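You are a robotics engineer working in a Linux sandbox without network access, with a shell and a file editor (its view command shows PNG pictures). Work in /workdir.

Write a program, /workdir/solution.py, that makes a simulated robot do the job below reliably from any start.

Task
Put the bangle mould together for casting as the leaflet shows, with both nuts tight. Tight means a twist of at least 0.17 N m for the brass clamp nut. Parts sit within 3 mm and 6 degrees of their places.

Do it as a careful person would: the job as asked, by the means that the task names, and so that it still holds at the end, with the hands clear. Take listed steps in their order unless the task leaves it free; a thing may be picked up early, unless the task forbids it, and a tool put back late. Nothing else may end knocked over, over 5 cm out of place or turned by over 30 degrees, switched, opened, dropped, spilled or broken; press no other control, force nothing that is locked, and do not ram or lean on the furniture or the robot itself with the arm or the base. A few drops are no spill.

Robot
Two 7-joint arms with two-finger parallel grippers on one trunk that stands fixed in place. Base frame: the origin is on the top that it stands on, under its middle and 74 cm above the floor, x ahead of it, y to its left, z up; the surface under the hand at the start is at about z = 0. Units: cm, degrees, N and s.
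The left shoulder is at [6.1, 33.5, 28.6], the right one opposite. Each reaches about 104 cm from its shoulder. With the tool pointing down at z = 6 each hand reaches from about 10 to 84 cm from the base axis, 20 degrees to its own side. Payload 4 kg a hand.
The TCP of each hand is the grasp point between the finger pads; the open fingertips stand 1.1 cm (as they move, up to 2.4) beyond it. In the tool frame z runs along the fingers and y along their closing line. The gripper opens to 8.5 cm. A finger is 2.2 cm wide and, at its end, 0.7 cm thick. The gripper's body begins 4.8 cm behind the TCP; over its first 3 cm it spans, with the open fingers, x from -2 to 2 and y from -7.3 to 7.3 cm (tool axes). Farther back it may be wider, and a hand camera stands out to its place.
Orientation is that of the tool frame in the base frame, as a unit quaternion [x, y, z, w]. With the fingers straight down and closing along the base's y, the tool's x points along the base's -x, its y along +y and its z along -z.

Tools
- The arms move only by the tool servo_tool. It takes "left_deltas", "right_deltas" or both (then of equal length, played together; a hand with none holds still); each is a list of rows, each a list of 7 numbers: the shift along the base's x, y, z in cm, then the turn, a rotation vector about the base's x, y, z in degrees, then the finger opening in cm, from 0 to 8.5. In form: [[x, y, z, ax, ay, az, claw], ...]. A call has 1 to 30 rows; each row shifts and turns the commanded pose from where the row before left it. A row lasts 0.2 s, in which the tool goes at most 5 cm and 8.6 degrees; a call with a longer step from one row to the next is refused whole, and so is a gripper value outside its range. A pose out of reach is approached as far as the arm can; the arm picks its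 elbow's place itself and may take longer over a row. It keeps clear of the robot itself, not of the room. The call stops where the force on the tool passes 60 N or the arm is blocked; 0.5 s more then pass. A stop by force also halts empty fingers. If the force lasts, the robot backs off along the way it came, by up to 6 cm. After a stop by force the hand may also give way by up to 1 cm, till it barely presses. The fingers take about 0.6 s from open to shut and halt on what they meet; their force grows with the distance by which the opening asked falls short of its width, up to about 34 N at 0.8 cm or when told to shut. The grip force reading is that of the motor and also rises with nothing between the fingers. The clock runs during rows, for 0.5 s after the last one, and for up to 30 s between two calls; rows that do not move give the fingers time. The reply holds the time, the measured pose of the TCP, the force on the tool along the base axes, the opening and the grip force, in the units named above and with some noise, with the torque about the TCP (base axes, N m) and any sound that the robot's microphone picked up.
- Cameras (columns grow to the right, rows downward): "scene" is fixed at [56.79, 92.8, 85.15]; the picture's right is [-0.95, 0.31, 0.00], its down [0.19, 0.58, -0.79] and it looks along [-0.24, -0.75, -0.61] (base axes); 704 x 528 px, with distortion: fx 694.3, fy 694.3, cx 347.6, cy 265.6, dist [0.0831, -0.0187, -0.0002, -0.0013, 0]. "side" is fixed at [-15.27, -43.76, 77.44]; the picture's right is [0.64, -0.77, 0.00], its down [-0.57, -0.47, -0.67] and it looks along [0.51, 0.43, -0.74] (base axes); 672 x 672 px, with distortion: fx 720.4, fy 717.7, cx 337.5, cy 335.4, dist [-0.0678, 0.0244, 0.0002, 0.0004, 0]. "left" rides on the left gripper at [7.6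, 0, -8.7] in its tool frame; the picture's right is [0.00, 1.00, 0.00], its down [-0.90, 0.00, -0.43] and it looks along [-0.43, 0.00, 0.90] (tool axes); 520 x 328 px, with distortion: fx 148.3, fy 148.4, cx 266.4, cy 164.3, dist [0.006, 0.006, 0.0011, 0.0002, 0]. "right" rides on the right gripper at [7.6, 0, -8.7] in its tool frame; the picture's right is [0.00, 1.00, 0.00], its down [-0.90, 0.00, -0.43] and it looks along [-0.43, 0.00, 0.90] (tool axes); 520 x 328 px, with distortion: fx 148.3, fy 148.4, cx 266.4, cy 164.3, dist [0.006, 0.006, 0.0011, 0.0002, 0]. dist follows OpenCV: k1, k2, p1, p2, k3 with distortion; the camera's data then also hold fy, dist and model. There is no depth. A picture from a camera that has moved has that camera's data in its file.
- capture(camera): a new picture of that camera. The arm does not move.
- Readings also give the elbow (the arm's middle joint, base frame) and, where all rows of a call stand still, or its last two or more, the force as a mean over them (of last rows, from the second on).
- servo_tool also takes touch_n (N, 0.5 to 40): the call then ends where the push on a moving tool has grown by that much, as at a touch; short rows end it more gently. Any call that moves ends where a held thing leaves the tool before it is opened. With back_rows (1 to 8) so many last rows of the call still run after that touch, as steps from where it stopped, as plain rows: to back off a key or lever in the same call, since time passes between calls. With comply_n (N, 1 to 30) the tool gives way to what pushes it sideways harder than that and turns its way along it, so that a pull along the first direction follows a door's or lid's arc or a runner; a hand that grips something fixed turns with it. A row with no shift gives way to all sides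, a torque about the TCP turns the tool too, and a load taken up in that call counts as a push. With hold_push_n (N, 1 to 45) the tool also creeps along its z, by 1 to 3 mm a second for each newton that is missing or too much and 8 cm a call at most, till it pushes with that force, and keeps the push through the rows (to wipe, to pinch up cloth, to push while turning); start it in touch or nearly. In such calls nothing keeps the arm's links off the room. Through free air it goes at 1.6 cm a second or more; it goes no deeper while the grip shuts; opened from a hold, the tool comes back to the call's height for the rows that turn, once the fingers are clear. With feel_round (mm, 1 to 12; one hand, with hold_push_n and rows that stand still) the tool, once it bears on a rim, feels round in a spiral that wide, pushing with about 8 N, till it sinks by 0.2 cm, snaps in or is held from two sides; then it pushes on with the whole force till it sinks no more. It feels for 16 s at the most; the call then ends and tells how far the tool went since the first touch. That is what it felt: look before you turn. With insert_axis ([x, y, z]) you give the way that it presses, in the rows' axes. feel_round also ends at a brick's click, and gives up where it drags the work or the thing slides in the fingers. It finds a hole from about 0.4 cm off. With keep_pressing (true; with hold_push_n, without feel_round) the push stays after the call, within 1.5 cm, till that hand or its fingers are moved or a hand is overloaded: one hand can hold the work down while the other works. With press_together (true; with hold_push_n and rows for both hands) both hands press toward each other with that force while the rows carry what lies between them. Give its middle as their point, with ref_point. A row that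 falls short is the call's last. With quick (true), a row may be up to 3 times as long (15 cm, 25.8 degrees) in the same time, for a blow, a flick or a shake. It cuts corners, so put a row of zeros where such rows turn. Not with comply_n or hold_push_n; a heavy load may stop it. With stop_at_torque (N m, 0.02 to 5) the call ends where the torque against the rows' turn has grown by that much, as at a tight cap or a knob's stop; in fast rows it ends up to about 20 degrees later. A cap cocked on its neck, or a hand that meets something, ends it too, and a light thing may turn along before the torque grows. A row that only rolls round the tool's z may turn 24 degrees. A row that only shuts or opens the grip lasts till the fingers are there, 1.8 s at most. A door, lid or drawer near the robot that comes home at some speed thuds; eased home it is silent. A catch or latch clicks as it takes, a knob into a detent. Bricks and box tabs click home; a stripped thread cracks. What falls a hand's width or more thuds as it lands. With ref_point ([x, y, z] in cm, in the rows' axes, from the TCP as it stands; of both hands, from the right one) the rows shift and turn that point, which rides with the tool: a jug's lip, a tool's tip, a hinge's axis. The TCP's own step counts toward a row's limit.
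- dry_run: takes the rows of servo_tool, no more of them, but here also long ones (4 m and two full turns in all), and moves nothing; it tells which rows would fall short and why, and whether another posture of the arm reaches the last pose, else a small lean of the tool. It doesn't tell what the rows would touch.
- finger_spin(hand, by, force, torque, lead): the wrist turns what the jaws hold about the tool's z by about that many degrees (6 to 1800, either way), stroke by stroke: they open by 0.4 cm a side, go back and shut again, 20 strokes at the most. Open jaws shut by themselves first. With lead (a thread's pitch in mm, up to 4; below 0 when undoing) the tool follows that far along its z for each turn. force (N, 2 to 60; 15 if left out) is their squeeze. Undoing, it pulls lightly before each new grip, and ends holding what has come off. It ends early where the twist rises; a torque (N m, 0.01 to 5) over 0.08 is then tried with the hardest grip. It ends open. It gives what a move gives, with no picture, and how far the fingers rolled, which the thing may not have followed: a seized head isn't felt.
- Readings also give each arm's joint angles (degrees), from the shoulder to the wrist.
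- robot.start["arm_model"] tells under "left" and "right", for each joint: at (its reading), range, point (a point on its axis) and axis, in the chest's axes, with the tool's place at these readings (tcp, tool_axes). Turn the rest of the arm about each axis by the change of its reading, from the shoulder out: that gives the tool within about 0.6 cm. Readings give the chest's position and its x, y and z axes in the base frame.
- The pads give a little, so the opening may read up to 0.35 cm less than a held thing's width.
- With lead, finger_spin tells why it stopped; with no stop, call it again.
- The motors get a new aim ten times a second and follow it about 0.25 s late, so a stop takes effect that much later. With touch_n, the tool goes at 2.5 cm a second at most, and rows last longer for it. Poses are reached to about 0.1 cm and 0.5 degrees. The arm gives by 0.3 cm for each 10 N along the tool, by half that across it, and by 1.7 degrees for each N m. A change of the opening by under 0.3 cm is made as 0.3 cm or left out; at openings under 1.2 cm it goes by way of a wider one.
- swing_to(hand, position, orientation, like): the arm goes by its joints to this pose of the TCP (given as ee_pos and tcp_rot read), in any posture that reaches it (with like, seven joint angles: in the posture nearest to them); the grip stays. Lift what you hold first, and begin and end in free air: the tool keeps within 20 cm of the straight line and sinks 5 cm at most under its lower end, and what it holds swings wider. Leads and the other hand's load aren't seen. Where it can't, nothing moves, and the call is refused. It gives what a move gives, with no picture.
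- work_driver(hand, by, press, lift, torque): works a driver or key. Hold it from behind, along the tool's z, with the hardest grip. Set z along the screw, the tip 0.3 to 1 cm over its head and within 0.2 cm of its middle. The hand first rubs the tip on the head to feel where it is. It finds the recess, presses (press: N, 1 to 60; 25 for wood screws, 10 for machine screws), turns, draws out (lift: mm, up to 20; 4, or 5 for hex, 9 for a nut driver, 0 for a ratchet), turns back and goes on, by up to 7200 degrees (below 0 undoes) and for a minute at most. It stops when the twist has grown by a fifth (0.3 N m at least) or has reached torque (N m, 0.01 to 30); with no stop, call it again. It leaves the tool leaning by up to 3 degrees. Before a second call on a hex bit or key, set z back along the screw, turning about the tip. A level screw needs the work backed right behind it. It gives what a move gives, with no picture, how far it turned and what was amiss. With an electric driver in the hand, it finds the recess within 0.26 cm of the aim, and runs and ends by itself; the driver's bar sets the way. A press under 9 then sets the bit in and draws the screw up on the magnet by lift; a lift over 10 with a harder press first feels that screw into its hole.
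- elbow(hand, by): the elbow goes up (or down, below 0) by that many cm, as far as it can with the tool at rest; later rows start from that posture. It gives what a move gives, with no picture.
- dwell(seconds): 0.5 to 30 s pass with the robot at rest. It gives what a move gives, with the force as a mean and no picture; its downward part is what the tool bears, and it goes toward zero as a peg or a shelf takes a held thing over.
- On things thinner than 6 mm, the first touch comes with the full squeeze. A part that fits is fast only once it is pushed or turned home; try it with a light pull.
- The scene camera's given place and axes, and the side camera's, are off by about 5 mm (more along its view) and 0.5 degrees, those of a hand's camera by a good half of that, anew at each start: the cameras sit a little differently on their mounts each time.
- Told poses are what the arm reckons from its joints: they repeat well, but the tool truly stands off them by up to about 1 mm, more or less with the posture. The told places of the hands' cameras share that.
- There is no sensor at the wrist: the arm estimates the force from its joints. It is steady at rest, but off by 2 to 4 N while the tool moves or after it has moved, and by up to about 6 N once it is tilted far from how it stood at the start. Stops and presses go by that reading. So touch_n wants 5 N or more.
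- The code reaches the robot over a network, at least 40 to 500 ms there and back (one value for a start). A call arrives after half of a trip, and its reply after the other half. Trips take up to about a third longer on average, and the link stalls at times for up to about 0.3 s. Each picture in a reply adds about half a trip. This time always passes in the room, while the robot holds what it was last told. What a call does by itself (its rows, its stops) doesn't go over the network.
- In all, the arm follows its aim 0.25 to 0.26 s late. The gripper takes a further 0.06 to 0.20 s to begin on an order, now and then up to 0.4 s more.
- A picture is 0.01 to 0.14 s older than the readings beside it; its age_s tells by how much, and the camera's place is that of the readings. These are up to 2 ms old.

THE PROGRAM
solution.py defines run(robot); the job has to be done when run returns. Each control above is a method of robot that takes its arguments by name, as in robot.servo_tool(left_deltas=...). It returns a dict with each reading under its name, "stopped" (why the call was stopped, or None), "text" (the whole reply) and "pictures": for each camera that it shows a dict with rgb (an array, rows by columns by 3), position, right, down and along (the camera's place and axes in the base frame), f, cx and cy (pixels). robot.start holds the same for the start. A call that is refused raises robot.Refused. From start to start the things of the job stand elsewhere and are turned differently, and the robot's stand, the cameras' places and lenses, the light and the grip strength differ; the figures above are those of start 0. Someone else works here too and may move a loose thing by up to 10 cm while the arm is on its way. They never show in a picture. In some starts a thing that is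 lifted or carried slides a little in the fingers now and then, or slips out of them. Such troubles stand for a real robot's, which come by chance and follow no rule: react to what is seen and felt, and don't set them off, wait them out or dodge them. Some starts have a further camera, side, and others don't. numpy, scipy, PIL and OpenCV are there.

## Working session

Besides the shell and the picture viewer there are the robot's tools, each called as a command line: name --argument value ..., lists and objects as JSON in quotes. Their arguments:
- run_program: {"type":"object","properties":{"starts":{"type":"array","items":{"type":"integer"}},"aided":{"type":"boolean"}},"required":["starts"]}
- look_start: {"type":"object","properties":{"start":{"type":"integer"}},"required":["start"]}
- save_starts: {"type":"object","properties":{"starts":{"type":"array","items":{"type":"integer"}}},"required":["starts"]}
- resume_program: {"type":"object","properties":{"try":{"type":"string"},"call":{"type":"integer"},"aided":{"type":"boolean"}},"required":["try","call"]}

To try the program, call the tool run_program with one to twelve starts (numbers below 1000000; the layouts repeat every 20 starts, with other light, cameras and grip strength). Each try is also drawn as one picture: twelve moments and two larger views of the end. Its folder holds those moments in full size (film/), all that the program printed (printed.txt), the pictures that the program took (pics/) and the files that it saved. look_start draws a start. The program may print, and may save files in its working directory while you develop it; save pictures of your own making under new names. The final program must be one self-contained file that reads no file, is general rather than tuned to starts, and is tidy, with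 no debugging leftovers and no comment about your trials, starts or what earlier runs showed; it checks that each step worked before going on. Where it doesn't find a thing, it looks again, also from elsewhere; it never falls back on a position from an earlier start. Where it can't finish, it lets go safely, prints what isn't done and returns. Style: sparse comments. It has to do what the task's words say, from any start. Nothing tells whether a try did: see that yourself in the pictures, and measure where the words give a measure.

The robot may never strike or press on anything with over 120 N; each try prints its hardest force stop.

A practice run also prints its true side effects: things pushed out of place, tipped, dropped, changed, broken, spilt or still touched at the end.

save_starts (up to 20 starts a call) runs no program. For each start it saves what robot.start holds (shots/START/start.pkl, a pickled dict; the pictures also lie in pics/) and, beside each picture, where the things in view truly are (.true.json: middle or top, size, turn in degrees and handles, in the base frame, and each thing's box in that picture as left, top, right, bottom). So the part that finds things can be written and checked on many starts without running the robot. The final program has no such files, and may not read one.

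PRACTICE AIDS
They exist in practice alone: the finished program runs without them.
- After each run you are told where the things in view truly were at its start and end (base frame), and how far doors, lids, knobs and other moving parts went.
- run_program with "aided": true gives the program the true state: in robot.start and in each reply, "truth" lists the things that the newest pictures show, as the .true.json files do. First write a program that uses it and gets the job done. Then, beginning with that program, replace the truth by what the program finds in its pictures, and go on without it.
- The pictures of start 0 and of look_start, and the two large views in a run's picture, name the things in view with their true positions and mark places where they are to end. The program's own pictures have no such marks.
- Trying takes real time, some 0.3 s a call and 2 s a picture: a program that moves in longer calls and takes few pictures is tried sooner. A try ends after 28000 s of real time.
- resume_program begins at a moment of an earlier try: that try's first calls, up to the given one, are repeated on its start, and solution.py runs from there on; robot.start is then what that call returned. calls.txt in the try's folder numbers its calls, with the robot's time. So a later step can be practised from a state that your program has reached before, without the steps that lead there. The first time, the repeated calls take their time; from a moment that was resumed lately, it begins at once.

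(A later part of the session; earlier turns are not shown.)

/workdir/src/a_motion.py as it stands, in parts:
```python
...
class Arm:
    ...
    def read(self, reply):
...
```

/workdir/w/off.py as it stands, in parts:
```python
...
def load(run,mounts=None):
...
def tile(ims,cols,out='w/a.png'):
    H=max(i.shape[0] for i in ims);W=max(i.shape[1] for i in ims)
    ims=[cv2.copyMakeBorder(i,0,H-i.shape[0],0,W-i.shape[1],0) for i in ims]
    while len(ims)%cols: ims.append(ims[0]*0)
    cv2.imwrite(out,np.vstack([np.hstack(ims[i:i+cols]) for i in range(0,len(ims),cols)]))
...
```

```bash
cd /workdir && cat w/x4.py; echo ------; cat w/dbg.py; echo ------; cat w/off.py; echo -----; cat w/p.sh; echo ------; cat w/x8.py
```

```text
import types
K={'mould base plate':BASE,'mould core':CORE,'pink half shell':SHELL,'blue mould plate':PLATE,'brass clamp nut':NUT,'green vent tube':VENT,'orange pouring cone':CONE}
def topart(t):
    k=K[t['name']];R=turn([0,0,t['yaw']]);c=np.array(t['centre'],float)
    if t['tilt']>20: R=turn([0,0,t['yaw']+90])@turn([0,t['tilt'],0])
    return Part(k,c-R@[2.9*(k is SHELL),0,t['size'][2]/2],R)

class Seat:
    def __init__(self, on, at, yaw, entry, short=0.0):
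        self.on, self.at, self.turn, self.entry, self.short = on, np.array(at, float), yaw, entry, short
    p = property(lambda self: self.on.at(self.at))
    yaw = property(lambda self: self.on.yaw + self.turn)

class Job(Bench):
    def of(self, kind):
        return [p for p in self.parts if p.kind is kind]

    def calibrate(self, arm, part):
        centre = part.at(part.kind.points.mean(0))
        out = centre - arm.shoulder
        spot = arm.shoulder + heading(bearing(out)) * max(25.5, np.hypot(*out[:2])) + 9 * UP
        views = []
        for k in (-135, -45, 45, 135):
            pose = np.r_[spot, bearing(out) + 180 + k, 0]
            self.travel(arm, pose, arm.postures(pose[None])[0])
            views.append(self.look(arm))
        part.freedom = np.array([1, 1, 0, 0, 0, 5.])
        fit([part], views, (12, 10, 8, 6, 4, 3, 2, 2), True)
        arm.calibrated = True
        print('calib', arm.side, arm.mount, part.p, part.yaw, part.match)

    def aside(self, arm, pose, joints):
        poses = np.array([pose + np.r_[7 * heading(pose[3] + k), 0, 0] for k in (0, 45, -45, 90, -90)])
        angles = arm.reach(poses, joints)
        cost = strain(angles) + [0, .5, .5, 1, 1] + 10 * (self.clearance(arm, angles, 8.5) < 1)
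        return poses[cost.argmin()], angles[cost.argmin()]

    def pick(self, part, seats):
        arm, grip, joints, seat = self.plan(part, seats, self.arms)
        print('PICK', part.kind.name, arm.side, grip, joints)
        hover, before = raised(grip, 6), part.yaw
        self.travel(arm, *self.aside(arm, hover, joints))
        views = [self.look(arm)]
        arm.go(hover, claw=part.kind.opening)
        views.append(self.look(arm))
        old = part.p.copy()
        part.freedom = np.array([1, 1, .3, 0, 0, 0 if part.kind.round else 5.])
        fit([part], views, (4, 3, 2, 2))
        print('   refined', old, part.p - old, part.yaw - before, part.match, part.seen)
        if part.kind in (NUT,) or np.linalg.norm(part.p - old) > .3: part.p = old
        part.p[2] = round(old[2] * 2) / 2
        grip = part.grips(np.array([grip[3] + part.yaw - before]), grip[4])[0]
        arm.go(raised(grip, 2.5))
        if not arm.lower(grip, 0.5, 10): raise Trouble('touched')
        self.look(arm)
        arm.grip(max(0, part.kind.width - 1.0))
        arm.load, arm.held_p, arm.held_R = part, (part.p - arm.p) @ arm.R, arm.R.T @ part.R
        print('   held', arm.held_p, arm.opening)
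        arm.held_p[1] -= (arm.held_p + arm.held_R @ part.kind.hold)[1]
        self.look(arm)
        arm.go(raised(arm.aim, 4), step=1.5)
        self.in_hand(arm, self.look(arm))
        return arm, seat

    def in_hand(self, arm, view):
        part = arm.load
        part.p, part.R = arm.p + arm.R @ arm.held_p, arm.R @ arm.held_R
        b = Body(part.shape, part.p, part.R, (.3, .1, .3, 1, 3, 0 if part.kind.round else 1), arm.R)
        b.pivot = part.kind.hold
        fit([b], [view], (4, 3, 2, 2))
        print('   in hand', (b.p - part.p) @ arm.R, Rot.from_matrix(arm.R.T @ b.R @ part.R.T @ arm.R).as_rotvec(degrees=True), b.match, b.seen)
        d = (b.p - part.p) @ arm.R
        if np.linalg.norm(d) > .3 and b.match > .6: arm.held_p = arm.held_p + d; print('   SLID')

    def place(self, arm, seat):
        part = arm.load
        cost, pose, joints = self.landing(arm, part, arm.held_p, arm.held_R, seat)
        print('PLACE', part.kind.name, pose, joints)
        hover = raised(pose, 8.5 - seat.p[2] - seat.short)
        self.travel(arm, *self.aside(arm, hover, joints))
        views = []
        for k in range(2):
            if k: arm.go(hover)
            view = self.look(arm); self.in_hand(arm, view)
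            views.append(view.without([p for p in self.parts if p is part or (p.fitted and p is not seat.on and p.p[2] > seat.on.p[2])]))
        on = seat.on; old, oy = on.p.copy(), on.yaw
        on.freedom = np.array([1, 1, 0, 0, 0, 5.])
        fit([on], views, (4, 3, 2, 2))
        print('   target', old, on.p - old, on.yaw - oy, on.match, on.seen)
        yaw = np.array([pose[3] if part.kind.round else yaw_for(arm.held_R, seat.yaw)])
        home = carrying(arm.held_p, arm.held_R, seat.p, yaw)[0]
        above = raised(home, seat.entry + 0.3 - seat.p[2])
        arm.go(above, step=1.0); print('   above', arm.pose - above)
        self.look(arm)
        free = arm.lower(raised(home, seat.short), 0.2)
        print('   lowered', free, arm.p - home[:3])
        self.look(arm)
        if arm.p[2] - home[2] > seat.short + 0.3 and part.kind is not NUT:
            for k in range(6):
                d = np.r_[.1 * heading(60 * k), 0, 0]
                arm.go(raised(arm.aim, .3)); arm.go(np.r_[(home + d)[:2], arm.aim[2], home[3:]])
                free = arm.lower(raised(home + d, seat.short), .2)
                print('   peck', k, free, arm.p - home[:3])
                if arm.p[2] - home[2] < seat.short + 0.3: break
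        return home

    def release(self, arm, seat):
        part = arm.load
        arm.grip(part.kind.width + 0.7)
        arm.load = None
        part.p, part.R, part.fitted = seat.p, turn([0, 0, seat.yaw]), True
        self.look(arm)
        arm.go(raised(arm.aim, 5), step=1.5)
        self.look(arm)

def run(robot):
    J = Job(robot)
    J.parts = [topart(t) for t in robot.start['truth'] if t['name'] in K]
    print([(p.kind.name, p.p) for p in J.parts])
    J.front = max(p.at(p.kind.points.mean(0))[0] for p in J.parts) + 7
    for arm in J.arms:
        arm.go(raised(arm.aim, max(1, 31 - arm.p[2]))); arm.swing(*J.rest(arm))
    for arm in J.arms: J.look(arm)
    J.calibrate(J.arms[1], J.of(PLATE)[0])
    J.calibrate(J.arms[0], max(J.of(SHELL), key=lambda p: np.linalg.norm(p.p - J.arms[0].shoulder)))
    base, plate = J.of(BASE)[0], J.of(PLATE)[0]
    steps = [(CORE, [Seat(base, (0, 0, 1.2), 0, 2.25)]),
             (SHELL, [Seat(base, (0, 0, 1.2), y, 5, 0.95) for y in (0, 180)]),
             (PLATE, [Seat(base, (0, 0, 3.2), y, 6.5) for y in (0, 180)])]
    for kind, seats in steps:
        for part in J.of(kind):
            for k in range(3):
                try:
                    arm, seat = J.pick(part, seats)
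                    J.place(arm, seat); J.release(arm, seat); seats.remove(seat)
                    break
                except Trouble as e:
                    print('TROUBLE', e)
                    arm = [a for a in J.arms if a.load][0]; arm.load = None; arm.grip(8.5); arm.go(raised(arm.aim, 5))
                    J.look(arm)
                    T = [topart(t) for t in robot.dwell(seconds=.5)['truth'] if K.get(t['name']) is kind]
                    t = min(T, key=lambda t: np.linalg.norm(t.p[:2] - arm.p[:2])); part.p, part.R = t.p, t.R
    seats = [Seat(plate, (x, 0, 0.8), 0, 5, 0.0) for x in (STUD, -STUD)]
    arm, seat = J.pick(J.of(NUT)[0], seats)
    J.place(arm, seat)
------


class Spy:
    def __init__(self, robot):
        self._r = robot; self.start = robot.start; self.Refused = robot.Refused; self.log = [('start', {}, self.slim(robot.start))]
    def slim(self, o):
        o = dict(o); o['pictures'] = {k: {a: b for a, b in v.items() if a != 'rgb'} for k, v in o.get('pictures', {}).items()}; return o
    def __getattr__(self, name):
        def call(**kw):
            o = getattr(self._r, name)(**kw)
            self.log.append((name, kw, self.slim(o)))
            h = kw.get('hand') or ('left' if 'left_deltas' in kw else 'right')
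            if 't' in o:
                extra = [l for l in o['text'].split('\n') if not l.startswith(('t:', 'left_', 'right_', 'chest', 'left joints', 'right joints'))]
                print(f"  #{len(self.log) - 1} {o['t']} {name} {h[0]}", {k: v for k, v in kw.items() if 'deltas' not in k and k not in ('hand', 'like', 'orientation')} or '', o[h + '_ee_pos'], 'F', o[h + '_contact_force'], 'T', o[h + '_wrist_torque'], 'w', o[h + '_gripper_width'], o[h + '_grip_force'], 'J', [round(j) for j in o[h + '_joint angles']], *extra)
            else:
                print(f"  #{len(self.log) - 1} {name} {kw if name == 'capture' else o['text']}")
            return o
        return call
    def save(self):
        import pickle
        pickle.dump(self.log, open('log.pkl', 'wb'))


_run = run
def run(robot):
    np.set_printoptions(suppress=True, precision=2, linewidth=160)
    spy = Spy(robot)
    try:
        _run(spy)
    finally:
        spy.save()
------
import sys,glob,pickle,json,types,os,time
for _f in 'a_motion b_vision c_parts d_plan'.split(): exec(open(f'src/{_f}.py').read())
np.set_printoptions(suppress=True,precision=3,linewidth=170)
def load(run,mounts=None):
    d=glob.glob(f'runs/{run}*')[0] if '_' not in run else 'runs/'+run
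    log=pickle.load(open(d+'/log.pkl','rb'))
    rob=types.SimpleNamespace(start=log[0][2]);arms={}
    for h in('left','right'):
        a=arms[h]=Arm(rob,h)
        for l in open(d+'/printed.txt'):
            if l.startswith('calib '+h): a.mount=np.array(l.split('[')[1].split(']')[0].split(),float);a.calibrated=True
    files=[f for f in sorted(glob.glob(d+'/pics/*.png'),key=lambda f:int(f.split('/')[-1].split('_')[0])) if '/000_' not in f];V={}
    files=files[-sum(len(o['pictures']) for _,_,o in log[1:]):]
    for i,(name,kw,o) in enumerate(log[1:],1):
        if 't' in o:
            for a in arms.values(): a.read(o)
        for cam,pic in o['pictures'].items():
            f=files.pop(0)
            if cam in arms:
                pic=dict(pic,rgb=cv2.imread(f)[...,::-1]);v=View(arms[cam],pic);v.name=f'{i}';v.call=i;v.truth=o.get('truth');v.pic=pic;V[i]=v
    return arms,V,log
def draw(v,bodies,sc=3,crop=None,hand=False,at=None):
    im=v.rgb[...,::-1].astype(np.uint8).copy()
    if hand: im[~v.clear]=im[~v.clear]//2+np.array([90,0,0],np.uint8)
    im=cv2.resize(im,None,fx=sc,fy=sc,interpolation=cv2.INTER_CUBIC);U=[]
    for b in bodies:
        P,T=b.shape.outline((v.camera()[0]-b.p)@b.R);uv=(v.project(b.at(P))+.5)*sc-.5;U.append(uv)
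        for u in uv: cv2.circle(im,tuple(np.round(u*16).astype(int).tolist()),14,(255,0,255) if len(U)%2 else (255,255,0),-1,cv2.LINE_AA,4)
    if crop:
        c=(np.vstack(U).min(0)+np.vstack(U).max(0))/2 if at is None else v.project(np.array(at,float))*sc;im=cv2.getRectSubPix(im,(crop,crop),(float(round(c[0])),float(round(c[1]))))
    cv2.putText(im,v.name,(3,14),0,.5,(0,0,255),1);return im
def rect(v,o,ex,ey,w,h,ppc=60,grid=1):
    a=np.arange(-w/2,w/2,1/ppc);b=np.arange(h/2,-h/2,-1/ppc);A,B=np.meshgrid(a,b)
    uv=v.project(np.array(o,float)+A[...,None]*np.array(ex)+B[...,None]*np.array(ey)).astype(np.float32)
    im=np.clip(cv2.remap(v.rgb,uv,None,cv2.INTER_CUBIC),0,255)[...,::-1].astype(np.uint8).copy()
    if grid:
        for i in np.arange(-20,20,grid):
            for j in np.arange(-20,20,grid):
                cv2.drawMarker(im,(int(round((i+w/2)*ppc)),int(round((h/2-j)*ppc))),(255,255,0) if i and j else (255,0,255),cv2.MARKER_CROSS,5,1)
    cv2.putText(im,v.name,(3,14),0,.5,(0,0,255),1);return im
def sidev(v,o,axis,w,h,ppc=80,grid=.5):
    axis=np.array(axis,float);ex=unit(np.cross(o-v.camera()[0],axis));return rect(v,o,ex,axis,w,h,ppc,grid)
def tile(ims,cols,out='w/a.png'):
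    H=max(i.shape[0] for i in ims);W=max(i.shape[1] for i in ims)
    ims=[cv2.copyMakeBorder(i,0,H-i.shape[0],0,W-i.shape[1],0) for i in ims]
    while len(ims)%cols: ims.append(ims[0]*0)
    cv2.imwrite(out,np.vstack([np.hstack(ims[i:i+cols]) for i in range(0,len(ims),cols)]))
def tune(make,x0,bodies,names,sc=5,crop=300):
    def cost(x):
        c=0;sh=make(x)
        for b,vs in bodies:
            for v in vs:
                P,T=sh.outline((v.camera()[0]-b.p)@b.R);t,n,f,s=v.edges(b.at(P),T@b.R.T,3,sh.channels)
                r=((v.project(b.at(P))-t)*n).sum(1);c+=np.mean(np.where(f,np.log1p((r/.6)**2),2.5)[s])
        return c
    x=np.array(x0,float)
    for it in range(4):
        for b,vs in bodies: b.shape=make(x);fit([b],vs,(4,3,2))
        for i in range(len(x)):
            d=np.array([-.1,-.05,-.02,0,.02,.05,.1])/(1+(it>=2));x[i]+=d[np.argmin([cost(x+np.eye(len(x))[i]*k) for k in d])]
    print(dict(zip(names.split(),x.round(3).tolist())),[(b.p,round(b.match,2)) for b,_ in bodies])
    return [draw(v,[b],sc,crop) for b,vs in bodies for v in vs]
-----
#!/bin/bash
# usage: p.sh run [from-pattern]
sed -n "/${2:-PICK}/,\$p" runs/$1*/printed.txt | grep -v "capture" | sed -e 's/ T \[[^]]*\]//' -e "s/{'position[^}]*}//" -e 's/servo_tool //' -e 's/ J \[[^]]*\]//' -e 's/(.* hand): the force on the tool changed.*/TOUCH/' | cut -c1-${3:-200}
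------


def run(robot):
    B = Bench(robot)
    for arm in B.arms:
        arm.go(raised(arm.pose, max(1, 31 - arm.p[2]))); arm.swing(*B.rest(arm))
    for arm in B.arms:
        B.look(arm)
        for y in (19, 4):
            pose = np.array([26, y * arm.sign, 22, 180, 0.]); arm.swing(pose, arm.postures(pose[None])[0]); B.look(arm)
        if arm.sign > 0: arm.swing(*B.rest(arm))
    robot.dwell(seconds=.5)
```

```bash
cd /workdir && cat > w/t14.py <<'E'
exec(open('w/off.py').read())
r=sys.argv[1]
arms,V,log=load(r)
tile([cv2.resize(v.rgb[...,::-1].astype(np.uint8),None,fx=1.5,fy=1.5,interpolation=cv2.INTER_CUBIC) for v in V.values()],2)
E
python w/t14.py 014_start23; ls runs/014_start23 runs/014_start23/pics; python - <<'E'
import pickle
L=pickle.load(open('/workdir/w/layouts.pkl','rb'))
print(type(L)); 
for t in L[3]: print(t)
E
```

```text
runs/014_start23:
calls.txt
film
film.png
log.pkl
pics
printed.txt
solution.py

runs/014_start23/pics:
000_left.json
000_left.png
000_right.json
000_right.png
000_scene.json
000_scene.png
000_side.json
000_side.png
007_left.json
007_left.png
009_left.json
009_left.png
012_left.json
012_left.png
014_right.json
014_right.png
017_right.json
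017_right.png
019_right.json
019_right.png
<class 'dict'>
{'name': 'mould base plate', 'centre': [36.5, -2.2, 2.5], 'size': [14.0, 10.4, 5.0], 'yaw': 134.0, 'tilt': 0, 'foot_top_z': [0.0, 5.0], 'box': [201, -1, 275, 89]}
{'name': 'mould core', 'centre': [28.2, 19.7, 3.2], 'size': [6.3, 6.3, 5.3], 'yaw': -85.0, 'tilt': 0, 'foot_top_z': [0.5, 5.8], 'box': [324, -1, 357, 18]}
{'name': 'pink half shell', 'centre': [38.6, 25.0, 1.5], 'size': [5.8, 9.4, 2.0], 'yaw': 101.0, 'tilt': 0, 'foot_top_z': [0.5, 2.5], 'box': [339, 29, 372, 84]}
{'name': 'pink half shell', 'centre': [38.8, 15.4, 1.5], 'size': [5.8, 9.4, 2.0], 'yaw': 95.0, 'tilt': 0, 'foot_top_z': [0.5, 2.5], 'box': [300, 31, 328, 84]}
{'name': 'blue mould plate', 'centre': [39.8, -25.0, 1.6], 'size': [11.6, 9.4, 2.2], 'yaw': -90.0, 'tilt': 0, 'foot_top_z': [0.5, 2.7], 'box': [107, 37, 174, 87]}
{'name': 'orange pouring cone', 'centre': [31.7, -17.2, 2.6], 'size': [3.0, 2.9, 4.2], 'yaw': 81.0, 'tilt': 0, 'foot_top_z': [0.5, 4.7], 'box': [145, -2, 169, 23]}
{'name': 'green vent tube', 'centre': [32.4, -22.0, 1.1], 'size': [1.2, 1.2, 4.0], 'yaw': -89.0, 'tilt': 90, 'foot_top_z': [0.3, 1.9], 'box': [138, 8, 151, 35]}
{'name': 'brass clamp nut', 'centre': [32.6, -38.0, 1.3], 'size': [2.5, 2.5, 2.6], 'yaw': -70.0, 'tilt': 0, 'foot_top_z': [0.0, 2.6], 'box': [46, 6, 75, 27]}
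{'name': 'brass clamp nut', 'centre': [27.8, -31.1, 1.8], 'size': [2.5, 2.5, 2.6], 'yaw': -89.0, 'tilt': 0, 'foot_top_z': [0.5, 3.1]}
{'name': 'leaflet', 'centre': [61.6, -3.9, 13.3], 'size': [42.0, 19.3, 26.5], 'yaw': -86.0, 'tilt': 0, 'foot_top_z': [0.0, 26.5], 'box': [91, 111, 338, 241]}
{'name': 'black felt tray', 'centre': [35.8, -25.0, 0.9], 'size': [22.0, 22.0, 1.7], 'yaw': -90.0, 'tilt': 0, 'foot_top_z': [0.0, 1.7], 'box': [62, -8, 197, 97]}
{'name': 'grey felt tray', 'centre': [34.4, 20.2, 0.6], 'size': [22.0, 22.0, 1.2], 'yaw': -85.0, 'tilt': 0, 'foot_top_z': [0.0, 1.2], 'box': [286, -3, 395, 95]}
```

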